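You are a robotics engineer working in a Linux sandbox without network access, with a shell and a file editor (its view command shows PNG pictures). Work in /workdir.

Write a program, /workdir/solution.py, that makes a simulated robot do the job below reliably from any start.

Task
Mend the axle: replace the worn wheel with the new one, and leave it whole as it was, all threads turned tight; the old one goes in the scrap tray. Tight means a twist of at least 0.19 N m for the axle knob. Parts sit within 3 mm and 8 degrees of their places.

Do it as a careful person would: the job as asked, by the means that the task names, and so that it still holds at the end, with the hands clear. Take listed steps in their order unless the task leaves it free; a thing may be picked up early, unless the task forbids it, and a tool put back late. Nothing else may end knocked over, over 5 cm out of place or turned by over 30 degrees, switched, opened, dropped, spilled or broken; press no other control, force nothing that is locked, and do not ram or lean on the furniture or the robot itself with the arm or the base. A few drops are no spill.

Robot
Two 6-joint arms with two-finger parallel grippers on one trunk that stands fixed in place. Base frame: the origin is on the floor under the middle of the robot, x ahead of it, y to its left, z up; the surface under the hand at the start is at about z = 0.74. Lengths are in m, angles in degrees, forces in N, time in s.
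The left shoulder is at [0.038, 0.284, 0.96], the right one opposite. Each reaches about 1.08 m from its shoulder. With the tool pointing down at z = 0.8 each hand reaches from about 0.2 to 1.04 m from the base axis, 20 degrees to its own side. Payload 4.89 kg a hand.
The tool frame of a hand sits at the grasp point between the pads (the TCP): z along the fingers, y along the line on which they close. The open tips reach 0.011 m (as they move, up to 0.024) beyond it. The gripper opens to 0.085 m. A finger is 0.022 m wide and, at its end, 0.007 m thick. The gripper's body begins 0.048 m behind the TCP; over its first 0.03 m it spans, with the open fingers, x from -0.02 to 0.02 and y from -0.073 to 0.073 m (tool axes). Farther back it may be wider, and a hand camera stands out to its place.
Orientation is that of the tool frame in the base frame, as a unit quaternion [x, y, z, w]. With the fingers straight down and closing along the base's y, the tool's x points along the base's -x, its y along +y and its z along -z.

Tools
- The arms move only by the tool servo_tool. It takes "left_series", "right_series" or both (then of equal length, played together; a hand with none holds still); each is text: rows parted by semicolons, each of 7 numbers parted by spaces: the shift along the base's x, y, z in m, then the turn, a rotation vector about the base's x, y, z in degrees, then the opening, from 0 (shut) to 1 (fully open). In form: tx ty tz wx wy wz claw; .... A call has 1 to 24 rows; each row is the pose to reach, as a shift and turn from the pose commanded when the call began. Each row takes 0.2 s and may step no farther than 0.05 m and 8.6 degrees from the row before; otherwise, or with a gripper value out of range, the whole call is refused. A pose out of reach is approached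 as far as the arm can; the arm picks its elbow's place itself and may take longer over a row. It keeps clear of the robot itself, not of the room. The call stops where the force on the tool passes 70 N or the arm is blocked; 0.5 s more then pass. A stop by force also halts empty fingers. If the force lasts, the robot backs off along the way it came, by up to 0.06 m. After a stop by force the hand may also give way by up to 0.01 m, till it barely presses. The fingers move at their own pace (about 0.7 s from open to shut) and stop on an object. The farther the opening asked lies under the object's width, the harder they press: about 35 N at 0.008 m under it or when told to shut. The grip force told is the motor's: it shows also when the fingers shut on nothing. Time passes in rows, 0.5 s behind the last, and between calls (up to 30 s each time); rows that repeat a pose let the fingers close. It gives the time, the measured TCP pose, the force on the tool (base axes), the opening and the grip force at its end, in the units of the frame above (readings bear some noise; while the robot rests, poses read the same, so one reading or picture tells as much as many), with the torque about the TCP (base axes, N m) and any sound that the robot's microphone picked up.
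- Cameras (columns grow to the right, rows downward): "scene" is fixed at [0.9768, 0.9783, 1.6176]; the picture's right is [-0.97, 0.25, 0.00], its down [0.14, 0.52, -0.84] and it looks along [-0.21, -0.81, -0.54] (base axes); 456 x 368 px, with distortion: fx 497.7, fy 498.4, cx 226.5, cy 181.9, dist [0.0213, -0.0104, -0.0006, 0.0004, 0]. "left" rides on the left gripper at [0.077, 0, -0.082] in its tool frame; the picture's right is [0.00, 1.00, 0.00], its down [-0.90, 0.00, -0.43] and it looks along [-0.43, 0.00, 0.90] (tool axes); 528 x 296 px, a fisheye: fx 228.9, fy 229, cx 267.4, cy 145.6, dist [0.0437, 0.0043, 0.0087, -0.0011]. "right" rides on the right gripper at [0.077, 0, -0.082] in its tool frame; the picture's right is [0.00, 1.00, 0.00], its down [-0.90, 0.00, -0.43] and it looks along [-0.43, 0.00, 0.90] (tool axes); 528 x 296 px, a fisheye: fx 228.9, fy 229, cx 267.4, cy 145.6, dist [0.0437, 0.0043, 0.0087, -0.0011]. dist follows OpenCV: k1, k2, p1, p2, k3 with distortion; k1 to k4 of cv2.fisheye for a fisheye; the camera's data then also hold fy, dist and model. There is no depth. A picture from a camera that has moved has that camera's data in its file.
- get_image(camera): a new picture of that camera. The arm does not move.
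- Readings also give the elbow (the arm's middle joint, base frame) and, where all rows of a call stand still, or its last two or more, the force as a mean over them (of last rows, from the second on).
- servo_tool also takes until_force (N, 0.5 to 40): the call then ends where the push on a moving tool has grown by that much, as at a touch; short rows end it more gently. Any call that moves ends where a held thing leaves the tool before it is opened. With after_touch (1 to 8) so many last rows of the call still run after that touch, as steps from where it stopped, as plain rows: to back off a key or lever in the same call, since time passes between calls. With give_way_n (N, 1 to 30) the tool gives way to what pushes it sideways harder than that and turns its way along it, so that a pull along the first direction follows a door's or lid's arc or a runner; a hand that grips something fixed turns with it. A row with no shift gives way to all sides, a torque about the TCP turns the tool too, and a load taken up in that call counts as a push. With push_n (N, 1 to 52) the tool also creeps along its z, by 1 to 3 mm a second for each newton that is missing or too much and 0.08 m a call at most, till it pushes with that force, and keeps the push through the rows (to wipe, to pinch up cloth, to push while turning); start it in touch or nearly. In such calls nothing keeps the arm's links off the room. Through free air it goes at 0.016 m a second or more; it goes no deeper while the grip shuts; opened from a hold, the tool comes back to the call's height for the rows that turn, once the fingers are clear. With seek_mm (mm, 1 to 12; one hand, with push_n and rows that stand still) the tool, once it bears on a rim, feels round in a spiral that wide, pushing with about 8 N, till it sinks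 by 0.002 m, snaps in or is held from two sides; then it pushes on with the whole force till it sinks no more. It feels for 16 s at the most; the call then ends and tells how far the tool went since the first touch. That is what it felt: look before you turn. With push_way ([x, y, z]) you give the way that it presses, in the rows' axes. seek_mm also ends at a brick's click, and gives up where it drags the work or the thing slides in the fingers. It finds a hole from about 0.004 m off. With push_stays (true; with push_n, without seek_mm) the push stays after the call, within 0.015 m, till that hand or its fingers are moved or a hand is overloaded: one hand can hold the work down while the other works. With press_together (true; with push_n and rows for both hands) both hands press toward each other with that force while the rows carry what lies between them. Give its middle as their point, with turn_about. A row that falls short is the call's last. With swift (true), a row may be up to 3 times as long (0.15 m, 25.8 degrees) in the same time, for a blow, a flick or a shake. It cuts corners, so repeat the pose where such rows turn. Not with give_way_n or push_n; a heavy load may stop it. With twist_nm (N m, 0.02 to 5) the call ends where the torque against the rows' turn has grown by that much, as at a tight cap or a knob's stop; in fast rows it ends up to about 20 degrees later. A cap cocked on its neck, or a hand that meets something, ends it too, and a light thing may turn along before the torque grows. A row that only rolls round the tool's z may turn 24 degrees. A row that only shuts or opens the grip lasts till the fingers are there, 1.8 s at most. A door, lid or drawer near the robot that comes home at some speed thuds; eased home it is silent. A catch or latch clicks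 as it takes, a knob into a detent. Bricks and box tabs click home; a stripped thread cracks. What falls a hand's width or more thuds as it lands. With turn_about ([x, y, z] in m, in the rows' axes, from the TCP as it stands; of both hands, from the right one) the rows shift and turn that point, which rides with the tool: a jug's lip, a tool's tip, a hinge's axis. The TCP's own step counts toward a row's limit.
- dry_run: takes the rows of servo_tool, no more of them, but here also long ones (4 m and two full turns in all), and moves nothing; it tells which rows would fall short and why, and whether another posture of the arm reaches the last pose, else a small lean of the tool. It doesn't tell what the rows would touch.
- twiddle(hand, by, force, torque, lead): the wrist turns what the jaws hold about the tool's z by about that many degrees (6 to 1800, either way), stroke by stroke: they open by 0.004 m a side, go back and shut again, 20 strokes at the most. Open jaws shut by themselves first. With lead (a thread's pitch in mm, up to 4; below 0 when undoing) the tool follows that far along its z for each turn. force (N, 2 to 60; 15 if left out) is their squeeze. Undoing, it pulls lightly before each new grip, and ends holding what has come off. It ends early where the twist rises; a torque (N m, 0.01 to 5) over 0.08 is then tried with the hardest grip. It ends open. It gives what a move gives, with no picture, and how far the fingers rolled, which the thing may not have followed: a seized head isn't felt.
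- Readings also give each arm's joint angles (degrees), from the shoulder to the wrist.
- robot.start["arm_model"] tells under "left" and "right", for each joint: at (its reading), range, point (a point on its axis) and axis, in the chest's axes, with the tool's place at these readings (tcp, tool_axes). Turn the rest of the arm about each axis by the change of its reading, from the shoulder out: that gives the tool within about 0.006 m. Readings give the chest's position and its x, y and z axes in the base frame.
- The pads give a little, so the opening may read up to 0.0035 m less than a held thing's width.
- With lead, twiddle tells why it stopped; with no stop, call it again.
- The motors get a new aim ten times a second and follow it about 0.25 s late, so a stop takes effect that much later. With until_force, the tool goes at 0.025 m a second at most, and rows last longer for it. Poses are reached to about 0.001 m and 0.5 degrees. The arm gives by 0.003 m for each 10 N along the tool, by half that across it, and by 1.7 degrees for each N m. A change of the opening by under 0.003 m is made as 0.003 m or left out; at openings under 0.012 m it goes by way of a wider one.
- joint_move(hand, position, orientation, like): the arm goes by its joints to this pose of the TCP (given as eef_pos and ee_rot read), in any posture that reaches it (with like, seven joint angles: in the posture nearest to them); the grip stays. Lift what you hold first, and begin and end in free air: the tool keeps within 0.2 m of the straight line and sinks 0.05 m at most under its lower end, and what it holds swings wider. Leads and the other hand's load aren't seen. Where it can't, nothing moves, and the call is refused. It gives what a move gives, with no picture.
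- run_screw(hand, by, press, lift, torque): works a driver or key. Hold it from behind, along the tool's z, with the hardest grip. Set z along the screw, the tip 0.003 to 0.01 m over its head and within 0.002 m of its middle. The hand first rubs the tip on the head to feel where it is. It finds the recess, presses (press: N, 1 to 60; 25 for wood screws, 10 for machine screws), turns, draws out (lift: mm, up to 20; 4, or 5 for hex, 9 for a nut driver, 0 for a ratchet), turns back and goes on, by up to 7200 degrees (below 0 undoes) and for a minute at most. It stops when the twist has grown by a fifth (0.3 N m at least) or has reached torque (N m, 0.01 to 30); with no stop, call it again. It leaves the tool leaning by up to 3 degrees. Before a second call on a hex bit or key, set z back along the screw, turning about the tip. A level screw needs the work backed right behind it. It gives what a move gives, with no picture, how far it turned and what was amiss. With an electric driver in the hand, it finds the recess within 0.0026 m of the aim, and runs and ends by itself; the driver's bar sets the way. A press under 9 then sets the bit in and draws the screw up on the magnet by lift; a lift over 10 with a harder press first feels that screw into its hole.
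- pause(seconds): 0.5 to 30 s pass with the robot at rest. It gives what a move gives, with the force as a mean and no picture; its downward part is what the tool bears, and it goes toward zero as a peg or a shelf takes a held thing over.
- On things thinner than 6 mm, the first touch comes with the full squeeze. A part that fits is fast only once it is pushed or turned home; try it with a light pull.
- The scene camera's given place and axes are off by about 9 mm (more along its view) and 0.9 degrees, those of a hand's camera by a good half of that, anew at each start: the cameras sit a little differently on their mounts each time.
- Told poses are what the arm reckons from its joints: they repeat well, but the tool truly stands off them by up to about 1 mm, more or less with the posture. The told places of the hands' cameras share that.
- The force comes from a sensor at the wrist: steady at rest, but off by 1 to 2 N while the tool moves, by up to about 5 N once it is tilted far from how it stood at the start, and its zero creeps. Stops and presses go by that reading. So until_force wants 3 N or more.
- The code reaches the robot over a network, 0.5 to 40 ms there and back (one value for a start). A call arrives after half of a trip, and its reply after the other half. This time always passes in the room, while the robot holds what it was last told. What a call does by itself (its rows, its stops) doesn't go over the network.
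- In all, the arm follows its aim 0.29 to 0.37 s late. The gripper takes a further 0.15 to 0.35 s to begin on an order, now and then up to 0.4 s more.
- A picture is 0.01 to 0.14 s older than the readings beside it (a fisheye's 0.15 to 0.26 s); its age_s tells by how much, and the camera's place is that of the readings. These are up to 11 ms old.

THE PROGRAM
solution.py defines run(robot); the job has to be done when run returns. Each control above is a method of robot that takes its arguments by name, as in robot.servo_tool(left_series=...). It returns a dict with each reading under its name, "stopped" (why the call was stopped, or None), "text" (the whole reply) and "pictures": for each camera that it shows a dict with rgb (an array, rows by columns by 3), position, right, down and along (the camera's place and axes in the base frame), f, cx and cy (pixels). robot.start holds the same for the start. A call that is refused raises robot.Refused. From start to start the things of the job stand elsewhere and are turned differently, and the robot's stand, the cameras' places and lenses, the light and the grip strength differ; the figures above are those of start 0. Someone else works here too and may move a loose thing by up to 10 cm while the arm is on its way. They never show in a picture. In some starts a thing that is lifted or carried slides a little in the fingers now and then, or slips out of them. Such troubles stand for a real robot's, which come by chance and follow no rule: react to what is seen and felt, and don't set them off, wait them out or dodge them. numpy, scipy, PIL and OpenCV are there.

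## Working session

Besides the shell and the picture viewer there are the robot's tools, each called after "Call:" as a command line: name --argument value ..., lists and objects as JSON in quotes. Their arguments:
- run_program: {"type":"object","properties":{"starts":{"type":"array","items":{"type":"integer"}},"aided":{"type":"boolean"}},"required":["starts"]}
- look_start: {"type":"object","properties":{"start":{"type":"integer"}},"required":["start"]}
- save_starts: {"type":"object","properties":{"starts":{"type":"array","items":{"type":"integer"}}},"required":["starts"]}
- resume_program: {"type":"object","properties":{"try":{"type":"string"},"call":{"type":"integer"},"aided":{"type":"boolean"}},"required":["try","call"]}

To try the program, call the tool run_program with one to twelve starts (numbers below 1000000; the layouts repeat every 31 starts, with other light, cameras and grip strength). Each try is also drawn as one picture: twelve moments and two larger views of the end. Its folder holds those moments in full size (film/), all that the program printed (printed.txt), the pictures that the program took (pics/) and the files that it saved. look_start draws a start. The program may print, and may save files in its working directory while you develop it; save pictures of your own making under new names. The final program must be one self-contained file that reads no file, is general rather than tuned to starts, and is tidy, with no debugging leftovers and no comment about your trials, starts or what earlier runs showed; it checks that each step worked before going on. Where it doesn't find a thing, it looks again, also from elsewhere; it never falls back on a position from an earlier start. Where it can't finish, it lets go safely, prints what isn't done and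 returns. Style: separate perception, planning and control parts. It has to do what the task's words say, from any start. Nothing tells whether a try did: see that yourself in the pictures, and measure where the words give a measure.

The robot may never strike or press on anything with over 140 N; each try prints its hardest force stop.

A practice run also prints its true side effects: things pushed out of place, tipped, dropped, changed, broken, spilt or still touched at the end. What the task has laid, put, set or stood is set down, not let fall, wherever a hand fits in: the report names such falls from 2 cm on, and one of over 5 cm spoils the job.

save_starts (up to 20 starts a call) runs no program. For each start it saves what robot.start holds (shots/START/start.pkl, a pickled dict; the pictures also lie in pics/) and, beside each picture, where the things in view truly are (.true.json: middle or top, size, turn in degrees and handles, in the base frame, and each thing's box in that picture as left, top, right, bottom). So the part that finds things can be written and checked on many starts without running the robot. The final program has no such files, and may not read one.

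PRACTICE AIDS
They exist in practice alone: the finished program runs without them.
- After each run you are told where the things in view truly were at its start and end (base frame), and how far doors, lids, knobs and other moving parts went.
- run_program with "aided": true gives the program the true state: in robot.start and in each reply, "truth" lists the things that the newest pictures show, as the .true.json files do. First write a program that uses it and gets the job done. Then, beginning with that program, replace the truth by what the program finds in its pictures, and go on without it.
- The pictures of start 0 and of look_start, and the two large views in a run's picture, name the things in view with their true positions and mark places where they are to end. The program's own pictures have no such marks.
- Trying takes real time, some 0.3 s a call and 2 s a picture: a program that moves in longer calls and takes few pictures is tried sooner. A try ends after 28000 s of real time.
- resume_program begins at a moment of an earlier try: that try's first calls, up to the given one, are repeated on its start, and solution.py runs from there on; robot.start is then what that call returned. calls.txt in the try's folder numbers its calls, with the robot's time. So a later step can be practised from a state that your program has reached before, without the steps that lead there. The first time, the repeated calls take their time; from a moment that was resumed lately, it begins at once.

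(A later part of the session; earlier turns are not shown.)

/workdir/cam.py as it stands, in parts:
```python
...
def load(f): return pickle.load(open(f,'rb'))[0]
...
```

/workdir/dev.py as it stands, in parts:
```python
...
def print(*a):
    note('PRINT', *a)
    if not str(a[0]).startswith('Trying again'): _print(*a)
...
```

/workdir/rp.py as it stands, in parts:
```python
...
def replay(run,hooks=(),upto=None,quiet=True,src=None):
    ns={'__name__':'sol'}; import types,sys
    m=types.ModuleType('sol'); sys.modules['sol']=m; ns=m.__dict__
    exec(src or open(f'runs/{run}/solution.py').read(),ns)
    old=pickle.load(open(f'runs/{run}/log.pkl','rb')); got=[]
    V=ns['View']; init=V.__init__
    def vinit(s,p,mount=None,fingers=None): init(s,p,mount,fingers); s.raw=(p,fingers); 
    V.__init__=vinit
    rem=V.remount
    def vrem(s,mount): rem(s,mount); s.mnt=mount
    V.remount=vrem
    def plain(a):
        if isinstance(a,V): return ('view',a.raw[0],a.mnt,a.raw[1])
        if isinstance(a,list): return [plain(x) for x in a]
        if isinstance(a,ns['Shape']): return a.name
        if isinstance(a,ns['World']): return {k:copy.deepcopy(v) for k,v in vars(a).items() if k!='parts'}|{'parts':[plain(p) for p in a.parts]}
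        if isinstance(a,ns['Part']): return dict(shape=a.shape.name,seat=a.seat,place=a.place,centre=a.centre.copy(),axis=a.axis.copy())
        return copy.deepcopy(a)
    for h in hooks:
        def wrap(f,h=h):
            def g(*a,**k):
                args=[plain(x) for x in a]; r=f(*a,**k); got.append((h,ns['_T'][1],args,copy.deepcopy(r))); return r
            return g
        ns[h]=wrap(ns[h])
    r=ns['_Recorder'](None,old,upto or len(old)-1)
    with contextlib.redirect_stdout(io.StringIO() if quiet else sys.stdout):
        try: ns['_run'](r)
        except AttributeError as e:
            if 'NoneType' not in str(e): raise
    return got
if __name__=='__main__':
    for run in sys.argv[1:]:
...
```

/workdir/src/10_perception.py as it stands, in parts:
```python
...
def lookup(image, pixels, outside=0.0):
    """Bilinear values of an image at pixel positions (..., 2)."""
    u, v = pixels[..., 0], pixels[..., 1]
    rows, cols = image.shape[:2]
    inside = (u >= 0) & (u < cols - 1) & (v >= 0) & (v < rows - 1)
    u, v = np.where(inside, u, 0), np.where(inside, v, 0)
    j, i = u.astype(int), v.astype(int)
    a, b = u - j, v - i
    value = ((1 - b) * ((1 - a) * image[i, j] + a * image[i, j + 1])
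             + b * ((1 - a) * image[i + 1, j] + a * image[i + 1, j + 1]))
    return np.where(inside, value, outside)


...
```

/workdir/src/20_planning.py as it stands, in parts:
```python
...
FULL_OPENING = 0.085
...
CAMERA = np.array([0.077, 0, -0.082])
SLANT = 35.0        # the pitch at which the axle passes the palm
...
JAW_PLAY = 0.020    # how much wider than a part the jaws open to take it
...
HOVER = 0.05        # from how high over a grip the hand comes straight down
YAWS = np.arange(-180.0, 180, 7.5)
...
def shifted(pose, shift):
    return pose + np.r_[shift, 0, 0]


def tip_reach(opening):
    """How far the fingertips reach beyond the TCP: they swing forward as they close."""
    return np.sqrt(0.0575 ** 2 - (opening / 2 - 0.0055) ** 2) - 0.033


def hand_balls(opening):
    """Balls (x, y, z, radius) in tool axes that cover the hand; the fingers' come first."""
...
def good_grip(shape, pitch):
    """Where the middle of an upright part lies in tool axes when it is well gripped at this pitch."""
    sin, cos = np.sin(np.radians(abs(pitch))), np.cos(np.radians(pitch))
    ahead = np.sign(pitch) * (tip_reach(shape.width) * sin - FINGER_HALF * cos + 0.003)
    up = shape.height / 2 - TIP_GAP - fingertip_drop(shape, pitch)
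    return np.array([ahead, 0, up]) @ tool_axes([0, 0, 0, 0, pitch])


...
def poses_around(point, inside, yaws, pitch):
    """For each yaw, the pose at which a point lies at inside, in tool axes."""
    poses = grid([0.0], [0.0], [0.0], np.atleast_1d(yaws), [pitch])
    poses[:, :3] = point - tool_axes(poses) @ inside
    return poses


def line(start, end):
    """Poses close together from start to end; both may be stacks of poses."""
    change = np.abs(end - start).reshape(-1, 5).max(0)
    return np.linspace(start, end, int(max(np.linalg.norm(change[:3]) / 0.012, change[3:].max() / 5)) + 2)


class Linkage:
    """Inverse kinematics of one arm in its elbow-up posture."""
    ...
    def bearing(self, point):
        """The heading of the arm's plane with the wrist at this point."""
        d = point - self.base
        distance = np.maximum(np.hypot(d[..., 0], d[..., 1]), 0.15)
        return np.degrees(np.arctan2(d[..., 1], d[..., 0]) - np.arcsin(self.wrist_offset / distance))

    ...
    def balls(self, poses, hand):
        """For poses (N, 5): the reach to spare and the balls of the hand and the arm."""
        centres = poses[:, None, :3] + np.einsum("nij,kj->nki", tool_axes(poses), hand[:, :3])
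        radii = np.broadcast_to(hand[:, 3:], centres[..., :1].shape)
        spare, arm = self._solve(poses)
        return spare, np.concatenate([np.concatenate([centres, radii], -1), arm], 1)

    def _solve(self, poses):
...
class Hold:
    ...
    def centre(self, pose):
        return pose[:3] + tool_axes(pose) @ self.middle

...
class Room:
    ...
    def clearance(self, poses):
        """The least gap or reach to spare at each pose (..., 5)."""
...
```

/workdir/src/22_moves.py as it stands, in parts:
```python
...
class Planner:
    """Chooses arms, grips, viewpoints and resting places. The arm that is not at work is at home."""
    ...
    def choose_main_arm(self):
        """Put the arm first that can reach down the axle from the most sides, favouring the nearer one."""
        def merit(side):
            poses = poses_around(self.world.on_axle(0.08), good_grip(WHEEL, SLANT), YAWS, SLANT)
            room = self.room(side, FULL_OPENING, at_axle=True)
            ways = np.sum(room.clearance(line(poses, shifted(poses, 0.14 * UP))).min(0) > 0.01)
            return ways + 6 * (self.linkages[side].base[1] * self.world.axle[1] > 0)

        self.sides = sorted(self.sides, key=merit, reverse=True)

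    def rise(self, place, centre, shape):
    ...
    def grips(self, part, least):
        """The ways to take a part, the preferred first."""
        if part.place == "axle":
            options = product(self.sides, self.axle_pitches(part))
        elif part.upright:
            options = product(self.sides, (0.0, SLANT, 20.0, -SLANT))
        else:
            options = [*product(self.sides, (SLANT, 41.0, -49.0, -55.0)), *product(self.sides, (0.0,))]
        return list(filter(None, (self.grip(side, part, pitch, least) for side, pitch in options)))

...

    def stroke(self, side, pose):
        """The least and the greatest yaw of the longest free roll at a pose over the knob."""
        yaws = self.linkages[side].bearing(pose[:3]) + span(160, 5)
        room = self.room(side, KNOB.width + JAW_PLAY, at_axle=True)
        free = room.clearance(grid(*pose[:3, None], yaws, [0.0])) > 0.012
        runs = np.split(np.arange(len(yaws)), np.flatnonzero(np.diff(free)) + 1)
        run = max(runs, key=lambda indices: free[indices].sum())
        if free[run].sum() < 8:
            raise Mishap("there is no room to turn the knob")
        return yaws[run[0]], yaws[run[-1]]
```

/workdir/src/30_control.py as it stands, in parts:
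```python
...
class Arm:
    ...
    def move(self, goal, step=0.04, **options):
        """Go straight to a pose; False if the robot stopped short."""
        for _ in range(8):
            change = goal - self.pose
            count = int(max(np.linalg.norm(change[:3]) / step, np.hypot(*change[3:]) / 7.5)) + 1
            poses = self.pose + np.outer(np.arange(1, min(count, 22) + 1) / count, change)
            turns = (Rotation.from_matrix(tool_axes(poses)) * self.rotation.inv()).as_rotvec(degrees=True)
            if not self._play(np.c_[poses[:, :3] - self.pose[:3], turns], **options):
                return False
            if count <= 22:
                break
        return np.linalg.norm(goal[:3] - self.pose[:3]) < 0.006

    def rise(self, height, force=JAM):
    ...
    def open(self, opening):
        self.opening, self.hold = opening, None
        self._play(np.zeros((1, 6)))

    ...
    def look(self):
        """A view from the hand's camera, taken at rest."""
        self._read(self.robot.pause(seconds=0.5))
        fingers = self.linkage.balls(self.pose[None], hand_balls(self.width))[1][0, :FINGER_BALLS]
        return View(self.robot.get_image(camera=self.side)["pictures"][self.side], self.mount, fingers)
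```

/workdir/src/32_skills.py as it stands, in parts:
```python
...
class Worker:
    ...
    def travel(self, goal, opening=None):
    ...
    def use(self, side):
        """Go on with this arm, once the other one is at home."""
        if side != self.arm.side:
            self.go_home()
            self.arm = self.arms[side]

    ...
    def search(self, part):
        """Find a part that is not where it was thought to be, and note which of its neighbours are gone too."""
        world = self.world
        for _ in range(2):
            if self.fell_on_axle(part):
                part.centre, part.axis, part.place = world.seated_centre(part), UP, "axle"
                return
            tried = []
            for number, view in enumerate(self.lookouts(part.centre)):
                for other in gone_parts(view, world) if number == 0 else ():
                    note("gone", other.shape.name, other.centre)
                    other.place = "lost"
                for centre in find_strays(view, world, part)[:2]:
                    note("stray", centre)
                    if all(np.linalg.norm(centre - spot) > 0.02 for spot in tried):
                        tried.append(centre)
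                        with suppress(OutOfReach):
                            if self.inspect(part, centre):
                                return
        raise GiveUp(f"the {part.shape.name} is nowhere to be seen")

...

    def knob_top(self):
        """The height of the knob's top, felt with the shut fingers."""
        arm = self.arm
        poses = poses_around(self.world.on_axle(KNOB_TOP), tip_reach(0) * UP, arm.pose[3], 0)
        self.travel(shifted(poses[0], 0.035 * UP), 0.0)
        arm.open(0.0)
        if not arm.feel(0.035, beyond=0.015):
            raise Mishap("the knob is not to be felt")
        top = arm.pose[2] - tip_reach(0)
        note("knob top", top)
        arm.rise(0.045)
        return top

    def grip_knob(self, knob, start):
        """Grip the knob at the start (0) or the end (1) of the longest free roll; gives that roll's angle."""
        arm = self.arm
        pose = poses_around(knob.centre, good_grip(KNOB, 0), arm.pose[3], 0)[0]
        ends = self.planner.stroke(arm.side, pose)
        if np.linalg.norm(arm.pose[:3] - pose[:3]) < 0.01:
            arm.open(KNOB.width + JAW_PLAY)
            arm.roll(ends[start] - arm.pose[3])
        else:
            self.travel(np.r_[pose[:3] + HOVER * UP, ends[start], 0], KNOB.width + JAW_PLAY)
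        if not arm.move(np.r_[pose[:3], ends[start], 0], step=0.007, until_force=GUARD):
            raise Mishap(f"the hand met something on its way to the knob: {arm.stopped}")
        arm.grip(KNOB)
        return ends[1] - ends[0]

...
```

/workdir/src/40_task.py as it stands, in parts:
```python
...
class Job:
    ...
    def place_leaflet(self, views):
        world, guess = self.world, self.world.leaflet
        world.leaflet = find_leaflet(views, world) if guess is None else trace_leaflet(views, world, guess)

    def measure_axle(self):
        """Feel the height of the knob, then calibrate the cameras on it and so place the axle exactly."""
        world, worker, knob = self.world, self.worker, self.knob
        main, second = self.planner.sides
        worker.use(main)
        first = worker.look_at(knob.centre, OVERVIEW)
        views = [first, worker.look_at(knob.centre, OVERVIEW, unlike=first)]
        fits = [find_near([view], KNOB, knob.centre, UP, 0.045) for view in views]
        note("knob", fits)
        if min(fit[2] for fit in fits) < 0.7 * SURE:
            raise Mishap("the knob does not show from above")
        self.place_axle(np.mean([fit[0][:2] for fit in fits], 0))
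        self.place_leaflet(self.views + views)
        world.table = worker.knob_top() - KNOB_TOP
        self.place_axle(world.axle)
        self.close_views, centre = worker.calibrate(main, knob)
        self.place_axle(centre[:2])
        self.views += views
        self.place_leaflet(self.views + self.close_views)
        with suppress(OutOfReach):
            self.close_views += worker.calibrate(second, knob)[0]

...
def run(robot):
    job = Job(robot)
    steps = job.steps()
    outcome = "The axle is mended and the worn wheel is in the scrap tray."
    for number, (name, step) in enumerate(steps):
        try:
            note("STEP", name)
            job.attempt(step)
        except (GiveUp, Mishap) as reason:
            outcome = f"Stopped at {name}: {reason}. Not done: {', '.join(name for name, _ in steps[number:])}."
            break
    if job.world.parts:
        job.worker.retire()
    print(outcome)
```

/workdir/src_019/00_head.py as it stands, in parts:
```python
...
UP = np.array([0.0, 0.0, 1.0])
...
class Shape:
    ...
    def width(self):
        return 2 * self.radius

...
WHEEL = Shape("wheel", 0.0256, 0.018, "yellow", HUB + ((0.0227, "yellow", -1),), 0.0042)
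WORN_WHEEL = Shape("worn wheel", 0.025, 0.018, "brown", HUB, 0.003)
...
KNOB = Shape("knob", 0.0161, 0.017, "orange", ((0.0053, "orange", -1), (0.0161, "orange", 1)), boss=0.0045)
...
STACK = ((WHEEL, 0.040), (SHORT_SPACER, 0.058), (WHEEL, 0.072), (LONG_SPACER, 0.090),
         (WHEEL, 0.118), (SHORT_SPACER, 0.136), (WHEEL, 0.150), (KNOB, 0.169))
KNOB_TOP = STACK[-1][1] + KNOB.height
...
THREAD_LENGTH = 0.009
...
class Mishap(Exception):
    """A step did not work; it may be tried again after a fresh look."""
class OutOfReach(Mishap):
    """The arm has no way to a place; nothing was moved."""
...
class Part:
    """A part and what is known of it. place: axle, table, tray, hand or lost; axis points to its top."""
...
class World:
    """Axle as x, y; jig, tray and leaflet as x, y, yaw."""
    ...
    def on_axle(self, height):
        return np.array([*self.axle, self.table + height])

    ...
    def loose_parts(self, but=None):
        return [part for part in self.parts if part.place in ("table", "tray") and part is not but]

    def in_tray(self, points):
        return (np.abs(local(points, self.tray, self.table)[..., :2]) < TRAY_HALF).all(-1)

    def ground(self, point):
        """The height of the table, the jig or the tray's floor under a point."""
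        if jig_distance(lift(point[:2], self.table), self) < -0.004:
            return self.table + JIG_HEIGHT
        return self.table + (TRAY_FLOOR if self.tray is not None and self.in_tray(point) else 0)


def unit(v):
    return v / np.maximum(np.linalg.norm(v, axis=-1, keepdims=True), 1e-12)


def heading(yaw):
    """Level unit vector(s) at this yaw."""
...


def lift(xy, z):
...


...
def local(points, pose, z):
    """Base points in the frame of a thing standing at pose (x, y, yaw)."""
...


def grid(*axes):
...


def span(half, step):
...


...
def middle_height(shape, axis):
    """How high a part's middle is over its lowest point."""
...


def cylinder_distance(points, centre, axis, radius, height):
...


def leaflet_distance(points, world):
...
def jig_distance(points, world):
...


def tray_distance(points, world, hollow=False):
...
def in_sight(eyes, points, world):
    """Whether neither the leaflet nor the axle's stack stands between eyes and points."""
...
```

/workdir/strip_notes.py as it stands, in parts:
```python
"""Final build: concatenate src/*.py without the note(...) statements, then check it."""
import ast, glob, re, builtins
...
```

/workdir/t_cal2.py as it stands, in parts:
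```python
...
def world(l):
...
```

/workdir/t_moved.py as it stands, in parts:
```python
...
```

```bash
cd /workdir && python3 - <<'EOF'
def sub(path, old, new):
    s = open(path).read()
    assert s.count(old) == 1, (path, old, s.count(old))
    open(path, "w").write(s.replace(old, new))
sub("src/22_moves.py",
'''        """Put the arm first that can reach down the axle from the most sides, favouring the nearer one."""
        def merit(side):
            poses = poses_around(self.world.on_axle(0.08), good_grip(WHEEL, SLANT), YAWS, SLANT)
            room = self.room(side, FULL_OPENING, at_axle=True)
            ways = np.sum(room.clearance(line(poses, shifted(poses, 0.14 * UP))).min(0) > 0.01)
            return ways + 6 * (self.linkages[side].base[1] * self.world.axle[1] > 0)

        self.sides = sorted(self.sides, key=merit, reverse=True)
''',
'''        """Put the arm first that can turn the knob farthest at one go; of two equals, the nearer one."""
        def merit(side):
            return np.ptp(self.stroke(side)), -np.linalg.norm(self.linkages[side].base[:2] - self.world.axle)

        self.sides = sorted(self.sides, key=merit, reverse=True)
''')
sub("src/22_moves.py",
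'''    def stroke(self, side, pose):
        """The least and the greatest yaw of the longest free roll at a pose over the knob."""
        yaws = self.linkages[side].bearing(pose[:3]) + span(160, 5)
        room = self.room(side, KNOB.width + JAW_PLAY, at_axle=True)
        free = room.clearance(grid(*pose[:3, None], yaws, [0.0])) > 0.012
        runs = np.split(np.arange(len(yaws)), np.flatnonzero(np.diff(free)) + 1)
        run = max(runs, key=lambda indices: free[indices].sum())
        if free[run].sum() < 8:
            raise Mishap("there is no room to turn the knob")
        return yaws[run[0]], yaws[run[-1]]
''',
'''    def stroke(self, side):
        """The least and the greatest yaw of the longest free roll at and over the knob."""
        point = self.world.on_axle(KNOB_TOP + 0.008)
        poses = grid(*point[:, None], self.linkages[side].bearing(point) + span(160, 5), [0.0])
        room = self.room(side, KNOB.width + JAW_PLAY, at_axle=True)
        free = room.clearance(line(poses, shifted(poses, HOVER * UP))).min(0) > 0.012
        runs = np.split(np.arange(len(poses)), np.flatnonzero(np.diff(free)) + 1)
        run = max(runs, key=lambda indices: free[indices].sum())
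        return poses[run[0], 3], poses[run[-1] if free.any() else run[0], 3]
''')
sub("src/32_skills.py",
'''    def knob_top(self):
        """The height of the knob's top, felt with the shut fingers."""
        arm = self.arm
        poses = poses_around(self.world.on_axle(KNOB_TOP), tip_reach(0) * UP, arm.pose[3], 0)
        self.travel(shifted(poses[0], 0.035 * UP), 0.0)
''',
'''    def stroke(self):
        """The yaws between which the arm at work can turn the knob."""
        ends = self.planner.stroke(self.arm.side)
        if np.ptp(ends) < 35:
            raise OutOfReach("there is no room to turn the knob")
        return ends

    def knob_top(self):
        """The height of the knob's top, felt with the shut fingers."""
        arm = self.arm
        poses = poses_around(self.world.on_axle(KNOB_TOP), tip_reach(0) * UP, np.clip(arm.pose[3], *self.stroke()), 0)
        self.travel(shifted(poses[0], 0.035 * UP), 0.0)
''')
sub("src/32_skills.py",
'''        ends = self.planner.stroke(arm.side, pose)
''',
'''        ends = self.stroke()
''')
sub("src/30_control.py",
'''        return np.linalg.norm(goal[:3] - self.pose[:3]) < 0.006
''',
'''        if np.linalg.norm(goal[:3] - self.pose[:3]) > 0.006:
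            self.stopped = "it fell short"
        return not self.stopped
''')
sub("src/40_task.py",
'''        world, worker, knob = self.world, self.worker, self.knob
        main, second = self.planner.sides
        worker.use(main)
        first''',
'''        world, worker, knob = self.world, self.worker, self.knob
        worker.use(self.planner.sides[0])
        first''')
sub("src/40_task.py",
'''        self.place_leaflet(self.views + views)
        world.table''',
'''        self.place_leaflet(self.views + views)
        self.planner.choose_main_arm()
        main, second = self.planner.sides
        worker.use(main)
        world.table''')
EOF
python3 - <<'EOF'
import pickle, numpy as np, glob
np.set_printoptions(precision=3, suppress=True, linewidth=200)
exec(''.join(open(f).read() for f in sorted(glob.glob('src/[012]*.py'))))
Ls=pickle.load(open('layouts.pkl','rb'))
s=pickle.load(open(f'shots/0/start.pkl','rb'))
for x,y in [(.85,-.05),(.85,.05),(.85,0),(.87,0),(.9,0),(.85,.2),(.9,.2),(.9,.1),(.92,.2),(.95,.3)]:
    w=World(axle=np.array([x,y]),jig=np.r_[x,y,0]); P=Planner(w,s); P.choose_main_arm(); sd=P.sides[0]
    L=P.linkages[sd]
    print(x,y,sd,P.stroke(sd),[round(float(L._solve(np.array([[x,y,z,0,0]]))[0][0]),3) for z in (.934,.96,.984,1.0)])
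EOF
```

```text
0.85 -0.05 right (np.float64(-143.73973214669283), np.float64(176.26026785330717)) [0.088, 0.058, 0.028, 0.006]
0.85 0.05 left (np.float64(-176.25879291633083), np.float64(143.74120708366917)) [0.088, 0.058, 0.028, 0.006]
0.85 0 left (np.float64(-179.3821876798859), np.float64(-179.3821876798859)) [0.001, -0.028, -0.058, -0.079]
0.87 0 left (np.float64(-178.96104519593575), np.float64(-178.96104519593575)) [-0.068, -0.097, -0.126, -0.146]
0.9 0 left (np.float64(-178.36064501559528), np.float64(-178.36064501559528)) [-0.173, -0.2, -0.228, -0.249]
0.85 0.2 left (np.float64(-166.15556204372666), np.float64(153.84443795627334)) [0.291, 0.259, 0.227, 0.204]
0.9 0.2 left (np.float64(-165.79767768116983), np.float64(154.20232231883017)) [0.104, 0.074, 0.043, 0.021]
0.9 0.1 left (np.float64(-172.27987698503753), np.float64(-172.27987698503753)) [-0.015, -0.044, -0.074, -0.095]
0.92 0.2 left (np.float64(-165.66578807822478), np.float64(-165.66578807822478)) [0.028, -0.001, -0.031, -0.052]
0.95 0.3 left (np.float64(-159.0963524508475), np.float64(-159.0963524508475)) [-0.012, -0.041, -0.071, -0.092]
```

```bash
cd /workdir && python3 - <<'EOF'
def sub(path, old, new):
    s = open(path).read()
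    assert s.count(old) == 1, (path, old, s.count(old))
    open(path, "w").write(s.replace(old, new))
sub("src/22_moves.py",
'''        """The least and the greatest yaw of the longest free roll at and over the knob."""
        point = self.world.on_axle(KNOB_TOP + 0.008)
        poses = grid(*point[:, None], self.linkages[side].bearing(point) + span(160, 5), [0.0])
        room = self.room(side, KNOB.width + JAW_PLAY, at_axle=True)
        free = room.clearance(line(poses, shifted(poses, HOVER * UP))).min(0) > 0.012
        runs = np.split(np.arange(len(poses)), np.flatnonzero(np.diff(free)) + 1)
        run = max(runs, key=lambda indices: free[indices].sum())
        return poses[run[0], 3], poses[run[-1] if free.any() else run[0], 3]
''',
'''        """The least and the greatest yaw of the longest free roll at the knob; equal if there is none."""
        point = self.world.on_axle(KNOB_TOP + THREAD_LENGTH)
        yaws = self.linkages[side].bearing(point) + span(160, 5)
        room = self.room(side, KNOB.width + JAW_PLAY, at_axle=True)
        free = room.clearance(grid(*point[:, None], yaws, [0.0])) > 0.012
        runs = np.split(np.arange(len(yaws)), np.flatnonzero(np.diff(free)) + 1)
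        run = max(runs, key=lambda indices: free[indices].sum())
        return yaws[run[[0, -1]]] if free.any() else np.zeros(2)
''')
EOF
cat > mock.py <<'EOF'
"""Runs the whole job logic against a kinematic stand-in for the robot on random layouts (no pictures)."""
import pickle, glob, sys, time, traceback
import numpy as np
G = {'__name__': 'sol'}
import types; M = types.ModuleType('sol'); sys.modules['sol'] = M; G = M.__dict__
exec(''.join(open(f).read() for f in sorted(glob.glob('src/*.py'))), G)
for k, v in list(G.items()):
    if not k.startswith('__') and k != 'run': globals()[k] = v
np.set_printoptions(precision=3, suppress=True, linewidth=200)
START = pickle.load(open('shots/0/start.pkl', 'rb'))
VERBOSE = False
LOG = []
def note(*a):
    LOG.append(a)
    if VERBOSE: print(*a)
G['note'] = note
G['print'] = lambda *a: (note('PRINT', *a), S.prints.append(a[0]))

def layout(rng):
    while True:
        sg = rng.choice([-1, 1]); axle = np.array([rng.choice([.6, .65, .7, .75, .8, .85, .85]), sg * rng.choice([.05, .1, .15, .2])])
        if sg < 0 and axle[0] < .7: continue
        yaw = -90 * sg + rng.uniform(-22, 22); lx, ly = rng.uniform(-.2, .23), rng.uniform(-.41, -.18)
        if np.hypot(lx, ly) < .222: continue
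        leaf = np.r_[axle - (lx * heading(yaw) + ly * heading(yaw + 90))[:2], yaw]
        if not .45 < leaf[0] < 1.3: continue
        w = World(axle=axle, jig=np.r_[axle, 0], leaflet=leaf, tray=np.r_[axle + [rng.uniform(-.2, .13), -sg * rng.uniform(.17, .35)], rng.uniform(-90, 90)])
        wheel = np.r_[axle + [rng.uniform(-.23, .14), -sg * rng.uniform(-.04, .28)], .749]
        t = lift(w.tray[:2], .745)
        if leaflet_distance(w.on_axle(.002), w) < .08 or leaflet_distance(t, w) < .11 or leaflet_distance(wheel, w) < .06: continue
        if tray_distance(wheel, w) < .045 or jig_distance(wheel, w) < .06 or jig_distance(t, w) < .1: continue
        if any(min(np.hypot(p[0] - .038, abs(p[1]) - .284) for p in [q]) > .99 for q in (wheel, t)): continue
        w.parts = [Part(s, z, 'axle', w.on_axle(z + s.height / 2)) for s, z in STACK] + [Part(WHEEL, .072, 'table', wheel)]
        worn = w.parts[rng.choice([2, 2, 2, 2, 4, 0, 6]) if ANYWORN else 2]; worn.shape = WORN_WHEEL; w.parts[-1].seat = worn.seat
        return w

class Sim:
    Refused = ValueError
    def __init__(s, w, rng):
        s.w, s.rng, s.prints, s.calls = w, rng, [], 0
        s.L = {k: Linkage(START, k) for k in ('left', 'right')}
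        s.pos = {k: np.array([rng.uniform(.47, .56), sg * rng.uniform(.17, .26), rng.uniform(1.11, 1.22)]) for k, sg in (('left', 1), ('right', -1))}
        s.rot = {k: Rotation.from_quat([0, 1, 0, 0]) for k in s.pos}
        s.width = dict(left=.085, right=.085); s.held = dict(left=None, right=None); s.twist = dict(left=0., right=0.)
        s.turn = 2160.; s.worst = {}; s.short = 0; s.events = []
        s.start = {**START, **s.reply(None)}; s.start['pictures'] = {k: s.pic(k) for k in ('scene', 'left', 'right')}
    def pose(s, k, pos=None, rot=None):
        _, y, z = (s.rot[k] if rot is None else rot).as_matrix().T
        yaw = np.degrees(np.arctan2(-y[0], y[1]))
        return np.r_[s.pos[k] if pos is None else pos, yaw, np.degrees(np.arctan2(z @ heading(yaw), -z[2]))]
    def pic(s, k):
        if k == 'scene': return dict(position=np.array([.9768, .9783, 1.6176]), along=np.array([-.21, -.81, -.54]))
        return dict(position=s.pos[k] + s.rot[k].apply(CAMERA), along=s.rot[k].apply([-.43, 0, .9]))
    def reply(s, stopped):
        s.calls += 1
        if s.calls > 2500: raise RuntimeError('too many calls')
        r = dict(stopped=stopped)
        for k in s.pos:
            r.update({f'{k}_eef_pos': s.pos[k].copy(), f'{k}_ee_rot': s.rot[k].as_quat(), f'{k}_width': s.width[k], f'{k}_wrist_torque': [0, 0, s.twist[k]]})
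        return r
    def pause(s, seconds): return s.reply(None)
    def get_image(s, camera): return dict(pictures={camera: s.pic(camera)})
    def support(s, p, c):
        w = s.w
        if np.linalg.norm(c[:2] - w.axle) < .003:
            if p.shape is KNOB: return w.table + STACK[-1][1] + THREAD_LENGTH
            return w.table + max([.04] + [q.seat + q.shape.height for q in w.parts if q.place == 'axle'])
        return w.ground(c)
    def floor(s, k):
        """How far the hand can still sink."""
        pose, w, knob = s.pose(k), s.w, s.w.parts[7]
        if s.held[k] is not None:
            p = s.held[k][0]
            return p.centre[2] - middle_height(p.shape, p.axis) - s.support(p, p.centre)
        if s.width[k] < .005 and knob.place == 'axle' and np.linalg.norm(pose[:2] - w.axle) < .02:
            return pose[2] - tip_reach(0) - knob.centre[2] - KNOB.height / 2
        return 1
    def jaws(s, k, want):
        w = s.w
        if s.held[k] is not None:
            p = s.held[k][0]
            if want < p.shape.width: return
            gap = s.floor(k); s.held[k] = None; s.twist[k] = 0.
            if p.place == 'hand':
                if gap > .003: s.events.append(f'FALL {p.shape.name} {gap:.3f}')
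                p.centre = p.centre - gap * UP
                p.place = 'axle' if np.linalg.norm(p.centre[:2] - w.axle) < .003 else 'tray' if w.in_tray(p.centre) else 'table'
        for p in sorted(w.parts, key=lambda p: np.linalg.norm(s.pos[k] + s.rot[k].apply([0, 0, .017]) - p.centre))[:1]:
            inside = s.rot[k].inv().apply(p.centre - s.pos[k])
            if want < p.shape.width <= s.width[k] and abs(inside[0]) < .016 and abs(inside[1]) < .01 and -.01 < inside[2] < .03:
                s.held[k] = (p, inside * [1, 0, 1], s.rot[k].inv().apply(p.axis)); s.width[k] = p.shape.width; return
        s.width[k] = want
    def watch(s, k):
        w = s.w; pose = s.pose(k)
        b = s.L[k].balls(pose[None], hand_balls(s.width[k]))[1][0]; pts, r = b[:, :3], b[:, 3]
        o = 'left' if k == 'right' else 'right'; ob = s.L[o].balls(s.pose(o)[None], hand_balls(s.width[o]))[1][0]
        d = dict(leaflet=(leaflet_distance(pts, w) - r).min(), tray=(tray_distance(pts, w, True) - r).min(), jig=(jig_distance(pts, w) - r).min(),
                 table=(pts[:, 2] - r - w.table)[18:].min(), arm=(np.linalg.norm(pts[:, None] - ob[:, :3], axis=-1) - r[:, None] - ob[:, 3]).min())
        tip = s.pos[k] + s.rot[k].apply([0, 0, .017])
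        d['parts'] = min([1] + [(cylinder_distance(pts, p.centre, p.axis, p.shape.radius, p.shape.height) - r).min() for p in w.loose_parts() if np.linalg.norm(tip[:2] - p.centre[:2]) > .02])
        for n, v in d.items():
            if v < s.worst.get(n, (9,))[0]: s.worst[n] = (v, s.calls)
    def servo_tool(s, until_force=None, push_n=None, twist_nm=None, seek_mm=None, push_way=None, **series):
        (k, text), = series.items(); k = k.split('_')[0]; w = s.w
        rows = np.array([[float(x) for x in r.split()] for r in text.split(';')]); assert 1 <= len(rows) <= 24
        p0, r0 = s.pos[k], s.rot[k]; last = np.zeros(7)
        for row in rows:
            turn = Rotation.from_rotvec(row[3:6], degrees=True) * Rotation.from_rotvec(last[3:6], degrees=True).inv()
            rollonly = np.linalg.norm(row[:3] - last[:3]) < 1e-4 and abs(abs(unit(turn.as_rotvec()) @ s.rot[k].apply([0, 0, 1])) - 1) < .01
            assert np.linalg.norm(row[:3] - last[:3]) <= .05 and np.degrees(turn.magnitude()) <= (24 if rollonly else 8.6), 'refused'
            last = row
            pos, rot = p0 + row[:3], Rotation.from_rotvec(row[3:6], degrees=True) * r0
            s.jaws(k, row[6] * .085)
            if s.L[k]._solve(s.pose(k, pos, rot)[None])[0][0] < -.02:
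                s.short += 1; note('SHORT', k, s.pose(k, pos, rot)); continue
            held = s.held[k]
            if held and held[0].shape is KNOB and held[0].place == 'axle':
                knob = held[0]; a = np.degrees(turn.as_rotvec()[2]); stop = None
                if s.turn > 0 and pos[2] > s.pos[k][2] + .001: return s.reply('force')
                if abs(a) > .01:
                    if twist_nm and s.turn - a > 2155: rot = Rotation.from_rotvec([0, 0, s.turn - 2155], degrees=True) * s.rot[k]; a = s.turn - 2155; stop = 'twist'
                    s.turn = max(s.turn - a, 0); s.twist[k] = max(s.turn - 2150, 0) * .03
                    knob.centre = w.on_axle(STACK[-1][1] + KNOB.height / 2 + THREAD_LENGTH * max(1 - s.turn / 2160, 0)); s.rot[k] = rot; s.watch(k)
                    if stop: return s.reply(stop)
                    continue
            s.pos[k], s.rot[k] = pos, rot
            if held:
                p = held[0]; c = pos + rot.apply(held[1])
                if np.linalg.norm(c - p.centre) > .0015: p.place = 'hand'
                p.centre, p.axis = c, rot.apply(held[2])
            gap = s.floor(k)
            if gap < -1e-4 and row[2] < -1e-4:
                s.pos[k] = pos - gap * UP
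                if held: held[0].centre = held[0].centre - gap * UP
                if not until_force: s.events.append('RAM')
                return s.reply('force')
            s.watch(k)
            if held and not until_force and held[0].place == 'hand' and held[0].shape.radius > .02 and s.rng.random() < SLIP:
                p = held[0]; s.held[k] = None; s.width[k] = row[6] * .085; s.scatter(p, .0, .12, True); s.events.append('slip'); return s.reply('left')
        if not until_force and s.rng.random() < MOVE and len(rows) > 3:
            loose = [p for p in w.parts if p.place == 'table' and all(np.linalg.norm(p.centre - q) > .15 for q in s.pos.values())]
            if loose: s.scatter(loose[s.rng.integers(len(loose))], .05, .1, False); s.events.append('moved')
        return s.reply(None)
    def scatter(s, p, lo, hi, fall):
        w = s.w
        for n in range(1000):
            axis = heading(s.rng.uniform(0, 360)) if fall and s.rng.random() < .15 else UP.copy()
            c = lift(p.centre[:2] + s.rng.uniform(lo, hi + n * 1e-3) * heading(s.rng.uniform(0, 360))[:2], w.table + middle_height(p.shape, axis))
            gaps = [leaflet_distance(lift(c[:2], .741), w), tray_distance(c, w), jig_distance(c, w)] + [np.linalg.norm(c - q.centre) - q.shape.radius for q in w.loose_parts(but=p)]
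            if min(gaps) > p.shape.radius + (.003 if fall else .02): break
        p.centre, p.axis, p.place = c, axis, 'table'; note('SCATTER', p.shape.name, c, axis)

class MockView:
    def __init__(s, picture, mount=None, fingers=None):
        s.position, s.along = picture['position'], picture['along']
        s.parts = [replace(p, centre=p.centre.copy()) for p in S.w.parts]
    def remount(s, mount): pass
    def sees(s, p): return 1. * (unit(p - s.position) @ s.along > .6)
    def shown(s, shape): return [p for p in s.parts if p.shape is shape and s.sees(p.centre) and in_sight(s.position, p.centre, S.w)]
def noise(*sd): return S.rng.normal(0, sd)
def near(views, shape, guess, reach):
    ps = [p for p in views[0].shown(shape) if np.abs(p.centre - guess)[:2].max() <= reach + .002 and abs(p.centre[2] - guess[2]) < .02]
    return min(ps, key=lambda p: np.linalg.norm(p.centre - guess)) if ps else None
def m_find_near(views, shape, guess, axis, reach):
    p = near(views, shape, guess, reach)
    if p is None: return guess, axis, .1
    return p.centre + (noise(.005, .005, 0) if reach > .04 else 0), p.axis, .8
def m_any(view, shape, guess, reach, world): return m_find_near([view], shape, guess, UP, reach)
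def m_identify(views, part, guess, world):
    p = near(views[1:], part.shape, guess, .015)
    return None if p is None else (p.centre.copy(), p.axis.copy())
def m_strays(view, world, part, least=0):
    return [p.centre + noise(.003, .003, 0) for p in view.shown(part.shape) if p.place in ('table', 'tray') and not any(np.linalg.norm(q.centre - p.centre) < .02 for q in world.loose_parts(but=part))]
def m_bare(views, world):
    w = S.w; spots = w.on_axle(0) + lift(grid(span(0.45, 0.025), span(0.45, 0.025)), 0)
    gaps = np.min([leaflet_distance(spots + .001 * UP, w), tray_distance(spots, w), jig_distance(spots, w)] + [np.linalg.norm(spots - p.centre, axis=1) - .026 for p in w.loose_parts()], 0)
    return spots[(gaps > .07) & (np.linalg.norm(spots[:, :2] - w.axle, axis=1) > .125) & (spots[:, 0] > .3) & (spots[:, 0] < 1.1) & (np.abs(spots[:, 1]) < .5)]
G.update(View=MockView, find_near=m_find_near, find_any_way_up=m_any, identify=m_identify, find_strays=m_strays, bare_table=m_bare,
         find_axle=lambda v, t: S.w.axle + noise(.008, .008), find_jig=lambda v, w: np.r_[w.axle, 0],
         find_leaflet=lambda v, w: S.w.leaflet + noise(.01, .01, 3), trace_leaflet=lambda v, w, g: S.w.leaflet + noise(.003, .003, 1),
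         find_tray=lambda v, w: S.w.tray + noise(.001, .001, 1), find_slide=lambda *a: 0., calibrate=lambda v, p: (np.zeros(6), S.w.parts[7].centre.copy(), 0),
         wear=lambda v, p: 1. * any(q.shape is WORN_WHEEL and q.seat == p.seat for q in S.w.parts))
ANYWORN, SLIP, MOVE = True, .002, .01
def one(seed):
    global S
    rng = np.random.default_rng(seed); S = Sim(layout(rng), rng); w = S.w; t0 = time.time(); LOG.clear()
    desc = f'axle {w.axle} leaf {w.leaflet} {local(w.on_axle(0), w.leaflet, .74)[:2]} tray {w.tray} wheel {w.parts[-1].centre[:2]} worn {w.parts[-1].seat}'
    try: G['run'](S)
    except Exception: S.prints.append(traceback.format_exc())
    ok = all((p.place == 'tray') if p.shape is WORN_WHEEL else p.place == 'axle' and abs(p.centre[2] - w.table - p.seat - p.shape.height / 2) < .001 for p in w.parts) and S.turn > 2157
    bad = {k: (round(float(v[0]), 4), v[1]) for k, v in S.worst.items() if v[0] < dict(leaflet=.005, arm=.01, table=.0).get(k, -.003)}
    odd = [p for p in S.prints if not any(x in p for x in ('is mended', 'not where it was', 'way: left'))]
    flag = not ok or bad or S.short or odd or any(e[0].isupper() for e in S.events)
    print(seed, 'ok' if ok else 'FAIL', S.calls, '%.0fs' % (time.time() - t0), *S.events, *([desc, bad, 'short', S.short, *dict.fromkeys(odd)] if flag else []), flush=True)
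if __name__ == '__main__':
    if len(sys.argv) == 2: VERBOSE = True; one(int(sys.argv[1]))
    else:
        for seed in range(*map(int, sys.argv[1:])): one(seed)
EOF
export OMP_NUM_THREADS=1 OPENBLAS_NUM_THREADS=1; (timeout 500 python3 mock.py 0 12 2 > m0.txt 2>&1 &  timeout 500 python3 mock.py 1 12 2 > m1.txt 2>&1; wait); cat m0.txt m1.txt | cut -c1-600
```

```text
0 ok 393 15s moved moved
2 ok 324 10s moved
4 ok 309 10s
6 ok 311 10s
8 ok 194 5s
10 ok 255 8s
1 ok 190 4s
3 ok 194 4s
5 ok 394 12s moved moved slip
7 ok 323 9s moved moved
9 ok 310 9s moved
11 ok 314 9s
```

```bash
cd /workdir && export OMP_NUM_THREADS=1 OPENBLAS_NUM_THREADS=1; (timeout 570 python3 mock.py 12 400 2 > m0.txt 2>&1 &  timeout 570 python3 mock.py 13 400 2 > m1.txt 2>&1; wait); cat m0.txt m1.txt | wc -l; cat m0.txt m1.txt | grep axle | cut -c1-600
```

```text
135
142 FAIL 237 8s moved moved axle [ 0.85 -0.2 ] leaf [ 0.612 -0.289 70.214] [ 0.165 -0.194] tray [ 0.923  0.096 74.572] wheel [ 0.937 -0.07 ] worn 0.072 {} short 0 Trying again: no arm has a way to move the wheel Stopped at putting the axle together: the wheel could not be put in its place. Not done: putting the axle together, tightening the knob, checking the tray.
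21 ok 322 11s moved axle [0.85 0.05] leaf [  1.179   0.323 -82.429] [ 0.227 -0.362] tray [  0.932  -0.246 -50.098] wheel [ 0.688 -0.215] worn 0.072 {'parts': (-0.0121, 118)} short 0
27 ok 341 11s moved moved axle [0.6 0.2] leaf [  0.946   0.353 -99.103] [ 0.206 -0.317] tray [ 0.46  -0.125 73.273] wheel [0.482 0.126] worn 0.072 {'parts': (-0.0129, 106)} short 0
```

```bash
cd /workdir && export OMP_NUM_THREADS=1 OPENBLAS_NUM_THREADS=1; python3 mock.py 142 | grep -v "^unscrew\|^screw\|^slide\|^put\|^seated\|^confirm" | cut -c1-200 | head -40;  python3 mock.py 21 | grep -v "^unscrew\|^screw\|^slide\|^put\|^seated\|^confirm" | cut -c1-200 | head -24; python3 mock.py 27 | grep -v "^unscrew\|^screw\|^slide\|^put\|^seated\|^confirm" | cut -c1-200 | head -24
```

```text
STEP finding the axle
STEP measuring the axle
knob [(array([ 0.84 , -0.208,  0.917]), array([0., 0., 1.]), 0.8), (array([ 0.849, -0.2  ,  0.917]), array([0., 0., 1.]), 0.8)]
knob top 0.9259999999999999
calibrated right [0. 0. 0. 0. 0. 0.] [ 0.85  -0.2    0.917] 0
calibrated left [0. 0. 0. 0. 0. 0.] [ 0.85  -0.2    0.917] 0
STEP finding the wheels and the tray
things [ 0.612 -0.288 70.891] [ 0.926  0.095 73.312] [ 0.85 -0.2   0.  ] [0.0, 1.0, 0.0, 0.0]
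inspect wheel [ 0.941 -0.068  0.749] [ 0.937 -0.07   0.749] 0.8
STEP undoing the knob
SCATTER wheel [ 0.971 -0.159  0.749] [0. 0. 1.]
SCATTER wheel [ 1.026 -0.117  0.749] [0. 0. 1.]
STEP taking the axle apart
move knob right [ 0.85  -0.2    0.944  7.5    0.   ] 0.0 table [ 0.775 -0.375  0.74 ]
move wheel right [ 0.85  -0.2    0.913  7.5    0.   ] 0.0 table [ 0.875 -0.35   0.74 ]
move short spacer right [ 0.85  -0.2    0.902  7.5    0.   ] 0.0 table [ 0.775 -0.475  0.74 ]
move wheel right [ 0.846 -0.205  0.883 52.5   35.   ] 35.0 table [ 0.975 -0.275  0.74 ]
move long spacer right [ 0.846 -0.207  0.858 60.    35.   ] 35.0 table [0.775 0.    0.74 ]
STEP scrapping the worn wheel
move worn wheel left [  0.848  -0.194   0.838 -75.     35.   ] 35.0 tray None
tray [ 0.926  0.095 73.312] [ 0.923  0.097 74.964]
STEP putting the axle together
move wheel left [  0.933  -0.066   0.765 -37.5    35.   ] 35.0 table [0.675 0.075 0.74 ]
PRINT Trying again: the wheel is not where it was
stray [ 1.027 -0.113  0.749]
inspect wheel [ 1.027 -0.113  0.749] [ 1.026 -0.117  0.749] 0.8
PRINT Trying again: no arm has a way to move the wheel
stray [ 1.023 -0.112  0.749]
inspect wheel [ 1.023 -0.112  0.749] [ 1.026 -0.117  0.749] 0.8
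PRINT Trying again: no arm has a way to move the wheel
stray [ 1.023 -0.112  0.749]
inspect wheel [ 1.023 -0.112  0.749] [ 1.026 -0.117  0.749] 0.8
PRINT Trying again: no arm has a way to move the wheel
stray [ 1.026 -0.119  0.749]
inspect wheel [ 1.026 -0.119  0.749] [ 1.026 -0.117  0.749] 0.8
PRINT Trying again: no arm has a way to move the wheel
stray [ 1.023 -0.114  0.749]
inspect wheel [ 1.023 -0.114  0.749] [ 1.026 -0.117  0.749] 0.8
PRINT Trying again: no arm has a way to move the wheel
stray [ 1.025 -0.114  0.749]
STEP finding the axle
STEP measuring the axle
knob [(array([0.851, 0.047, 0.917]), array([0., 0., 1.]), 0.8), (array([0.855, 0.048, 0.917]), array([0., 0., 1.]), 0.8)]
knob top 0.9259999999999999
calibrated left [0. 0. 0. 0. 0. 0.] [0.85  0.05  0.917] 0
calibrated right [0. 0. 0. 0. 0. 0.] [0.85  0.05  0.917] 0
STEP finding the wheels and the tray
things [  1.179   0.323 -82.449] [  0.931  -0.246 -51.136] [0.85 0.05 0.  ] [0.0, 1.0, 0.0, 0.0]
inspect wheel [ 0.69  -0.216  0.749] [ 0.688 -0.215  0.749] 0.8
STEP undoing the knob
STEP taking the axle apart
move knob left [  0.85    0.05    0.944 -15.      0.   ] 0.0 table [0.725 0.1   0.74 ]
move wheel left [  0.85    0.05    0.913 -15.      0.   ] 0.0 table [0.75 0.2  0.74]
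SCATTER knob [0.657 0.058 0.748] [0. 0. 1.]
move short spacer left [  0.85    0.05    0.902 -15.      0.   ] 0.0 table [0.65  0.025 0.74 ]
move wheel left [  0.844   0.052   0.883 -15.     35.   ] 35.0 table [0.625 0.125 0.74 ]
move long spacer left [  0.842   0.052   0.858 -15.     35.   ] 35.0 table [ 0.725 -0.025  0.74 ]
STEP scrapping the worn wheel
move worn wheel right [ 0.844  0.048  0.838 22.5   35.   ] 35.0 tray None
tray [  0.931  -0.246 -51.136] [  0.932  -0.245 -50.216]
STEP putting the axle together
move wheel left [  0.684  -0.212   0.765 -37.5    35.   ] 35.0 axle None
thread [0.004 0.005 0.   ] False
move long spacer left [  0.718  -0.022   0.768 -22.5    35.   ] 35.0 axle None
STEP finding the axle
STEP measuring the axle
knob [(array([0.607, 0.196, 0.917]), array([0., 0., 1.]), 0.8), (array([0.602, 0.2  , 0.917]), array([0., 0., 1.]), 0.8)]
knob top 0.9259999999999999
calibrated left [0. 0. 0. 0. 0. 0.] [0.6   0.2   0.917] 0
calibrated right [0. 0. 0. 0. 0. 0.] [0.6   0.2   0.917] 0
STEP finding the wheels and the tray
things [  0.944   0.357 -98.631] [ 0.458 -0.124 72.396] [0.6 0.2 0. ] [0.0, 1.0, 0.0, 0.0]
inspect wheel [0.481 0.122 0.749] [0.482 0.126 0.749] 0.8
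STEP undoing the knob
SCATTER wheel [0.47  0.208 0.749] [0. 0. 1.]
STEP taking the axle apart
move knob left [ 0.6    0.2    0.944 -7.5    0.   ] 0.0 table [0.725 0.225 0.74 ]
move wheel left [ 0.6    0.2    0.913 -7.5    0.   ] 0.0 table [0.475 0.25  0.74 ]
SCATTER knob [0.664 0.297 0.748] [0. 0. 1.]
move short spacer left [ 0.6    0.2    0.902 -7.5    0.   ] 0.0 table [0.725 0.125 0.74 ]
move wheel left [ 0.594  0.201  0.883 -7.5   35.   ] 35.0 table [0.7   0.325 0.74 ]
move long spacer left [ 0.592  0.201  0.858 -7.5   35.   ] 35.0 table [0.6  0.05 0.74]
STEP scrapping the worn wheel
move worn wheel left [ 0.594  0.201  0.838 -7.5   35.   ] 35.0 tray None
tray [ 0.458 -0.124 72.396] [ 0.462 -0.124 72.927]
STEP putting the axle together
move wheel left [  0.476   0.128   0.765 -15.     35.   ] 35.0 axle None
PRINT Trying again: the wheel is not where it was
```

```bash
cd /workdir && ls runs | sed 's/_start.*//' | uniq -c | tr '\n' ' '; echo; for d in runs/01[2-7]_start*; do [ -f $d/log.pkl ] && python3 t_moved.py $d; done 2>/dev/null | cut -c1-230
```

```text
      1 003       1 004       1 005       1 006       1 007       1 008       1 009       1 010       1 011       1 012       3 013       1 014       1 015      12 016      12 017       8 018      10 019      12 020       1 021 
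runs/013_start39 345 wheel [ 0.833 -0.164  0.951] -> [ 0.811 -0.257  0.757] tilt 158 hands [0.45  0.546 1.151] [ 0.833 -0.164  0.97 ] [0.45  0.546 1.151] [ 0.776 -0.35   0.812]
runs/013_start39 345 axle knob [ 0.775 -0.25   0.748] -> [ 0.771 -0.248  0.748] tilt 0 hands [0.45  0.546 1.151] [ 0.833 -0.164  0.97 ] [0.45  0.546 1.151] [ 0.776 -0.35   0.812]
runs/013_start39 346 wheel [ 0.811 -0.257  0.757] -> [ 0.814 -0.262  0.749] tilt 180 hands [0.45  0.546 1.151] [ 0.776 -0.35   0.812] [0.45  0.546 1.151] [ 0.776 -0.35   0.812]
runs/013_start54 317 wheel [ 0.451 -0.2    0.749] -> [ 0.446 -0.185  0.749] tilt 0 hands [0.45  0.546 1.151] [ 0.527 -0.328  1.118] [0.45  0.546 1.15 ] [ 0.452 -0.201  0.813]
runs/013_start54 318 wheel [ 0.446 -0.185  0.749] -> [ 0.425 -0.121  0.749] tilt 0 hands [0.45  0.546 1.15 ] [ 0.452 -0.201  0.813] [0.45  0.546 1.151] [ 0.452 -0.201  0.813]
runs/016_start63 247 wheel [ 0.724 -0.277  0.799] -> [ 0.723 -0.279  0.749] tilt 0 hands [0.45  0.546 1.151] [ 0.73  -0.28   0.816] [0.45  0.546 1.151] [ 0.757 -0.261  0.874]
runs/016_start64 273 wheel [ 0.776 -0.301  0.749] -> [ 0.731 -0.328  0.749] tilt 0 hands [0.45  0.545 1.15 ] [ 0.814 -0.166  0.924] [0.45  0.545 1.15 ] [ 0.775 -0.301  0.813]
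runs/016_start68 167 long spacer [0.575 0.124 0.754] -> [0.584 0.18  0.754] tilt 0 hands [0.793 0.101 0.983] [ 0.45  -0.546  1.15 ] [0.567 0.126 0.819] [ 0.45  -0.546  1.15 ]
runs/016_start68 168 long spacer [0.584 0.18  0.754] -> [0.588 0.206 0.754] tilt 0 hands [0.567 0.126 0.819] [ 0.45  -0.546  1.15 ] [0.568 0.126 0.819] [ 0.45  -0.546  1.15 ]
runs/016_start69 153 wheel [ 0.378 -0.012  0.749] -> [ 0.311 -0.016  0.749] tilt 0 hands [ 0.603 -0.113  0.839] [ 0.45  -0.546  1.15 ] [ 0.373 -0.005  0.815] [ 0.45  -0.546  1.15 ]
runs/016_start72 170 wheel [0.668 0.146 0.824] -> [0.715 0.099 0.763] tilt 46 hands [0.646 0.152 0.837] [ 0.45  -0.546  1.15 ] [0.646 0.152 0.837] [ 0.45  -0.546  1.15 ]
runs/016_start72 170 wheel [0.774 0.175 0.749] -> [0.778 0.182 0.749] tilt 0 hands [0.646 0.152 0.837] [ 0.45  -0.546  1.15 ] [0.646 0.152 0.837] [ 0.45  -0.546  1.15 ]
runs/016_start72 171 wheel [0.715 0.099 0.763] -> [0.728 0.107 0.749] tilt 0 hands [0.646 0.152 0.837] [ 0.45  -0.546  1.15 ] [0.646 0.152 0.977] [ 0.45  -0.546  1.15 ]
runs/016_start73 159 wheel [ 0.705 -0.121  0.799] -> [ 0.689 -0.061  0.749] tilt 0 hands [ 0.699 -0.117  0.815] [ 0.45  -0.545  1.15 ] [0.719 0.008 0.902] [ 0.45  -0.545  1.15 ]
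runs/017_start83 162 worn wheel [0.901 0.    0.749] -> [ 0.811 -0.038  0.749] tilt 0 hands [0.451 0.545 1.15 ] [ 0.853 -0.054  0.909] [0.45  0.546 1.15 ] [0.872 0.018 0.814]
runs/017_start84 158 axle leaflet [ 0.576 -0.241  0.873] -> [ 0.579 -0.244  0.873] tilt 0 hands [0.45  0.546 1.15 ] [0.678 0.128 0.84 ] [0.45  0.546 1.15 ] [0.678 0.128 0.771]
```

```bash
cd /workdir && python3 - <<'EOF'
def sub(path, old, new):
    s = open(path).read()
    assert s.count(old) == 1, (path, old, s.count(old))
    open(path, "w").write(s.replace(old, new))
sub("src/22_moves.py", "(0.0, SLANT, 20.0, -SLANT))", "(0.0, SLANT, 20.0, -SLANT, -55.0))")
sub("mock.py", '''        if not until_force and s.rng.random() < MOVE and len(rows) > 3:
            loose = [p for p in w.parts if p.place == 'table' and all(np.linalg.norm(p.centre - q) > .15 for q in s.pos.values())]
''', '''        if not until_force and s.rng.random() < MOVE and len(rows) > 3 and s.held[k] is None:
            loose = [p for p in w.parts if p.place == 'table' and np.linalg.norm((p.centre - s.pos[k])[:2]) < .015 and .04 < (s.pos[k] - p.centre)[2] < .08]
''')
sub("mock.py", "True, .002, .01", "True, .004, .15")
sub("mock.py", "[2, 2, 2, 2, 4, 0, 6]", "[2, 2, 2, 2, 2, 2, 2, 2, 4, 0, 6]")
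EOF
export OMP_NUM_THREADS=1 OPENBLAS_NUM_THREADS=1; (timeout 1700 python3 mock.py 1000 1400 2 > m0.txt 2>&1 &  timeout 1700 python3 mock.py 1001 1400 2 > m1.txt 2>&1; wait); cat m0.txt m1.txt | wc -l; cat m0.txt m1.txt | grep axle | cut -c1-500
```

```text
Still running in the background as job /tmp/bash_jobs.1000/077968823f6e (pid 5879).
```

```bash
cat /tmp/bash_jobs.1000/077968823f6e/stdout
```

```text
363
1020 FAIL 234 8s slip moved axle [ 0.85 -0.15] leaf [  0.698  -0.414 109.714] [ 0.197 -0.232] tray [ 0.897  0.143 53.555] wheel [ 0.942 -0.041] worn 0.072 {} short 0 Trying again: no arm has a way to move the wheel Stopped at putting the axle together: the wheel could not be put in its place. Not done: putting the axle together, tightening the knob, checking the tray.
1270 FAIL 238 7s slip axle [0.85 0.1 ] leaf [   1.024   -0.165 -108.717] [-0.195 -0.25 ] tray [ 0.667 -0.208 14.93 ] wheel [0.674 0.025] worn 0.072 {} short 0 Trying again: no arm has a way to move the wheel Stopped at putting the axle together: the wheel could not be put in its place. Not done: putting the axle together, tightening the knob, checking the tray.
1239 FAIL 253 8s slip axle [0.75 0.15] leaf [  0.976   0.024 -81.906] [-0.156 -0.206] tray [  0.56   -0.103 -40.583] wheel [0.579 0.165] worn 0.072 {} short 0 Trying again: no arm has a way to move the wheel Stopped at putting the axle together: the wheel could not be put in its place. Not done: putting the axle together, tightening the knob, checking the tray.
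1283 FAIL 322 11s slip slip axle [ 0.8  -0.15] leaf [  0.531  -0.476 108.11 ] [ 0.226 -0.357] tray [ 0.663  0.187 63.411] wheel [0.59  0.008] worn 0.072 {} short 0 Trying again: there is no room to grip the wheel Stopped at putting the axle together: the wheel could not be put in its place. Not done: putting the axle together, tightening the knob, checking the tray.
```

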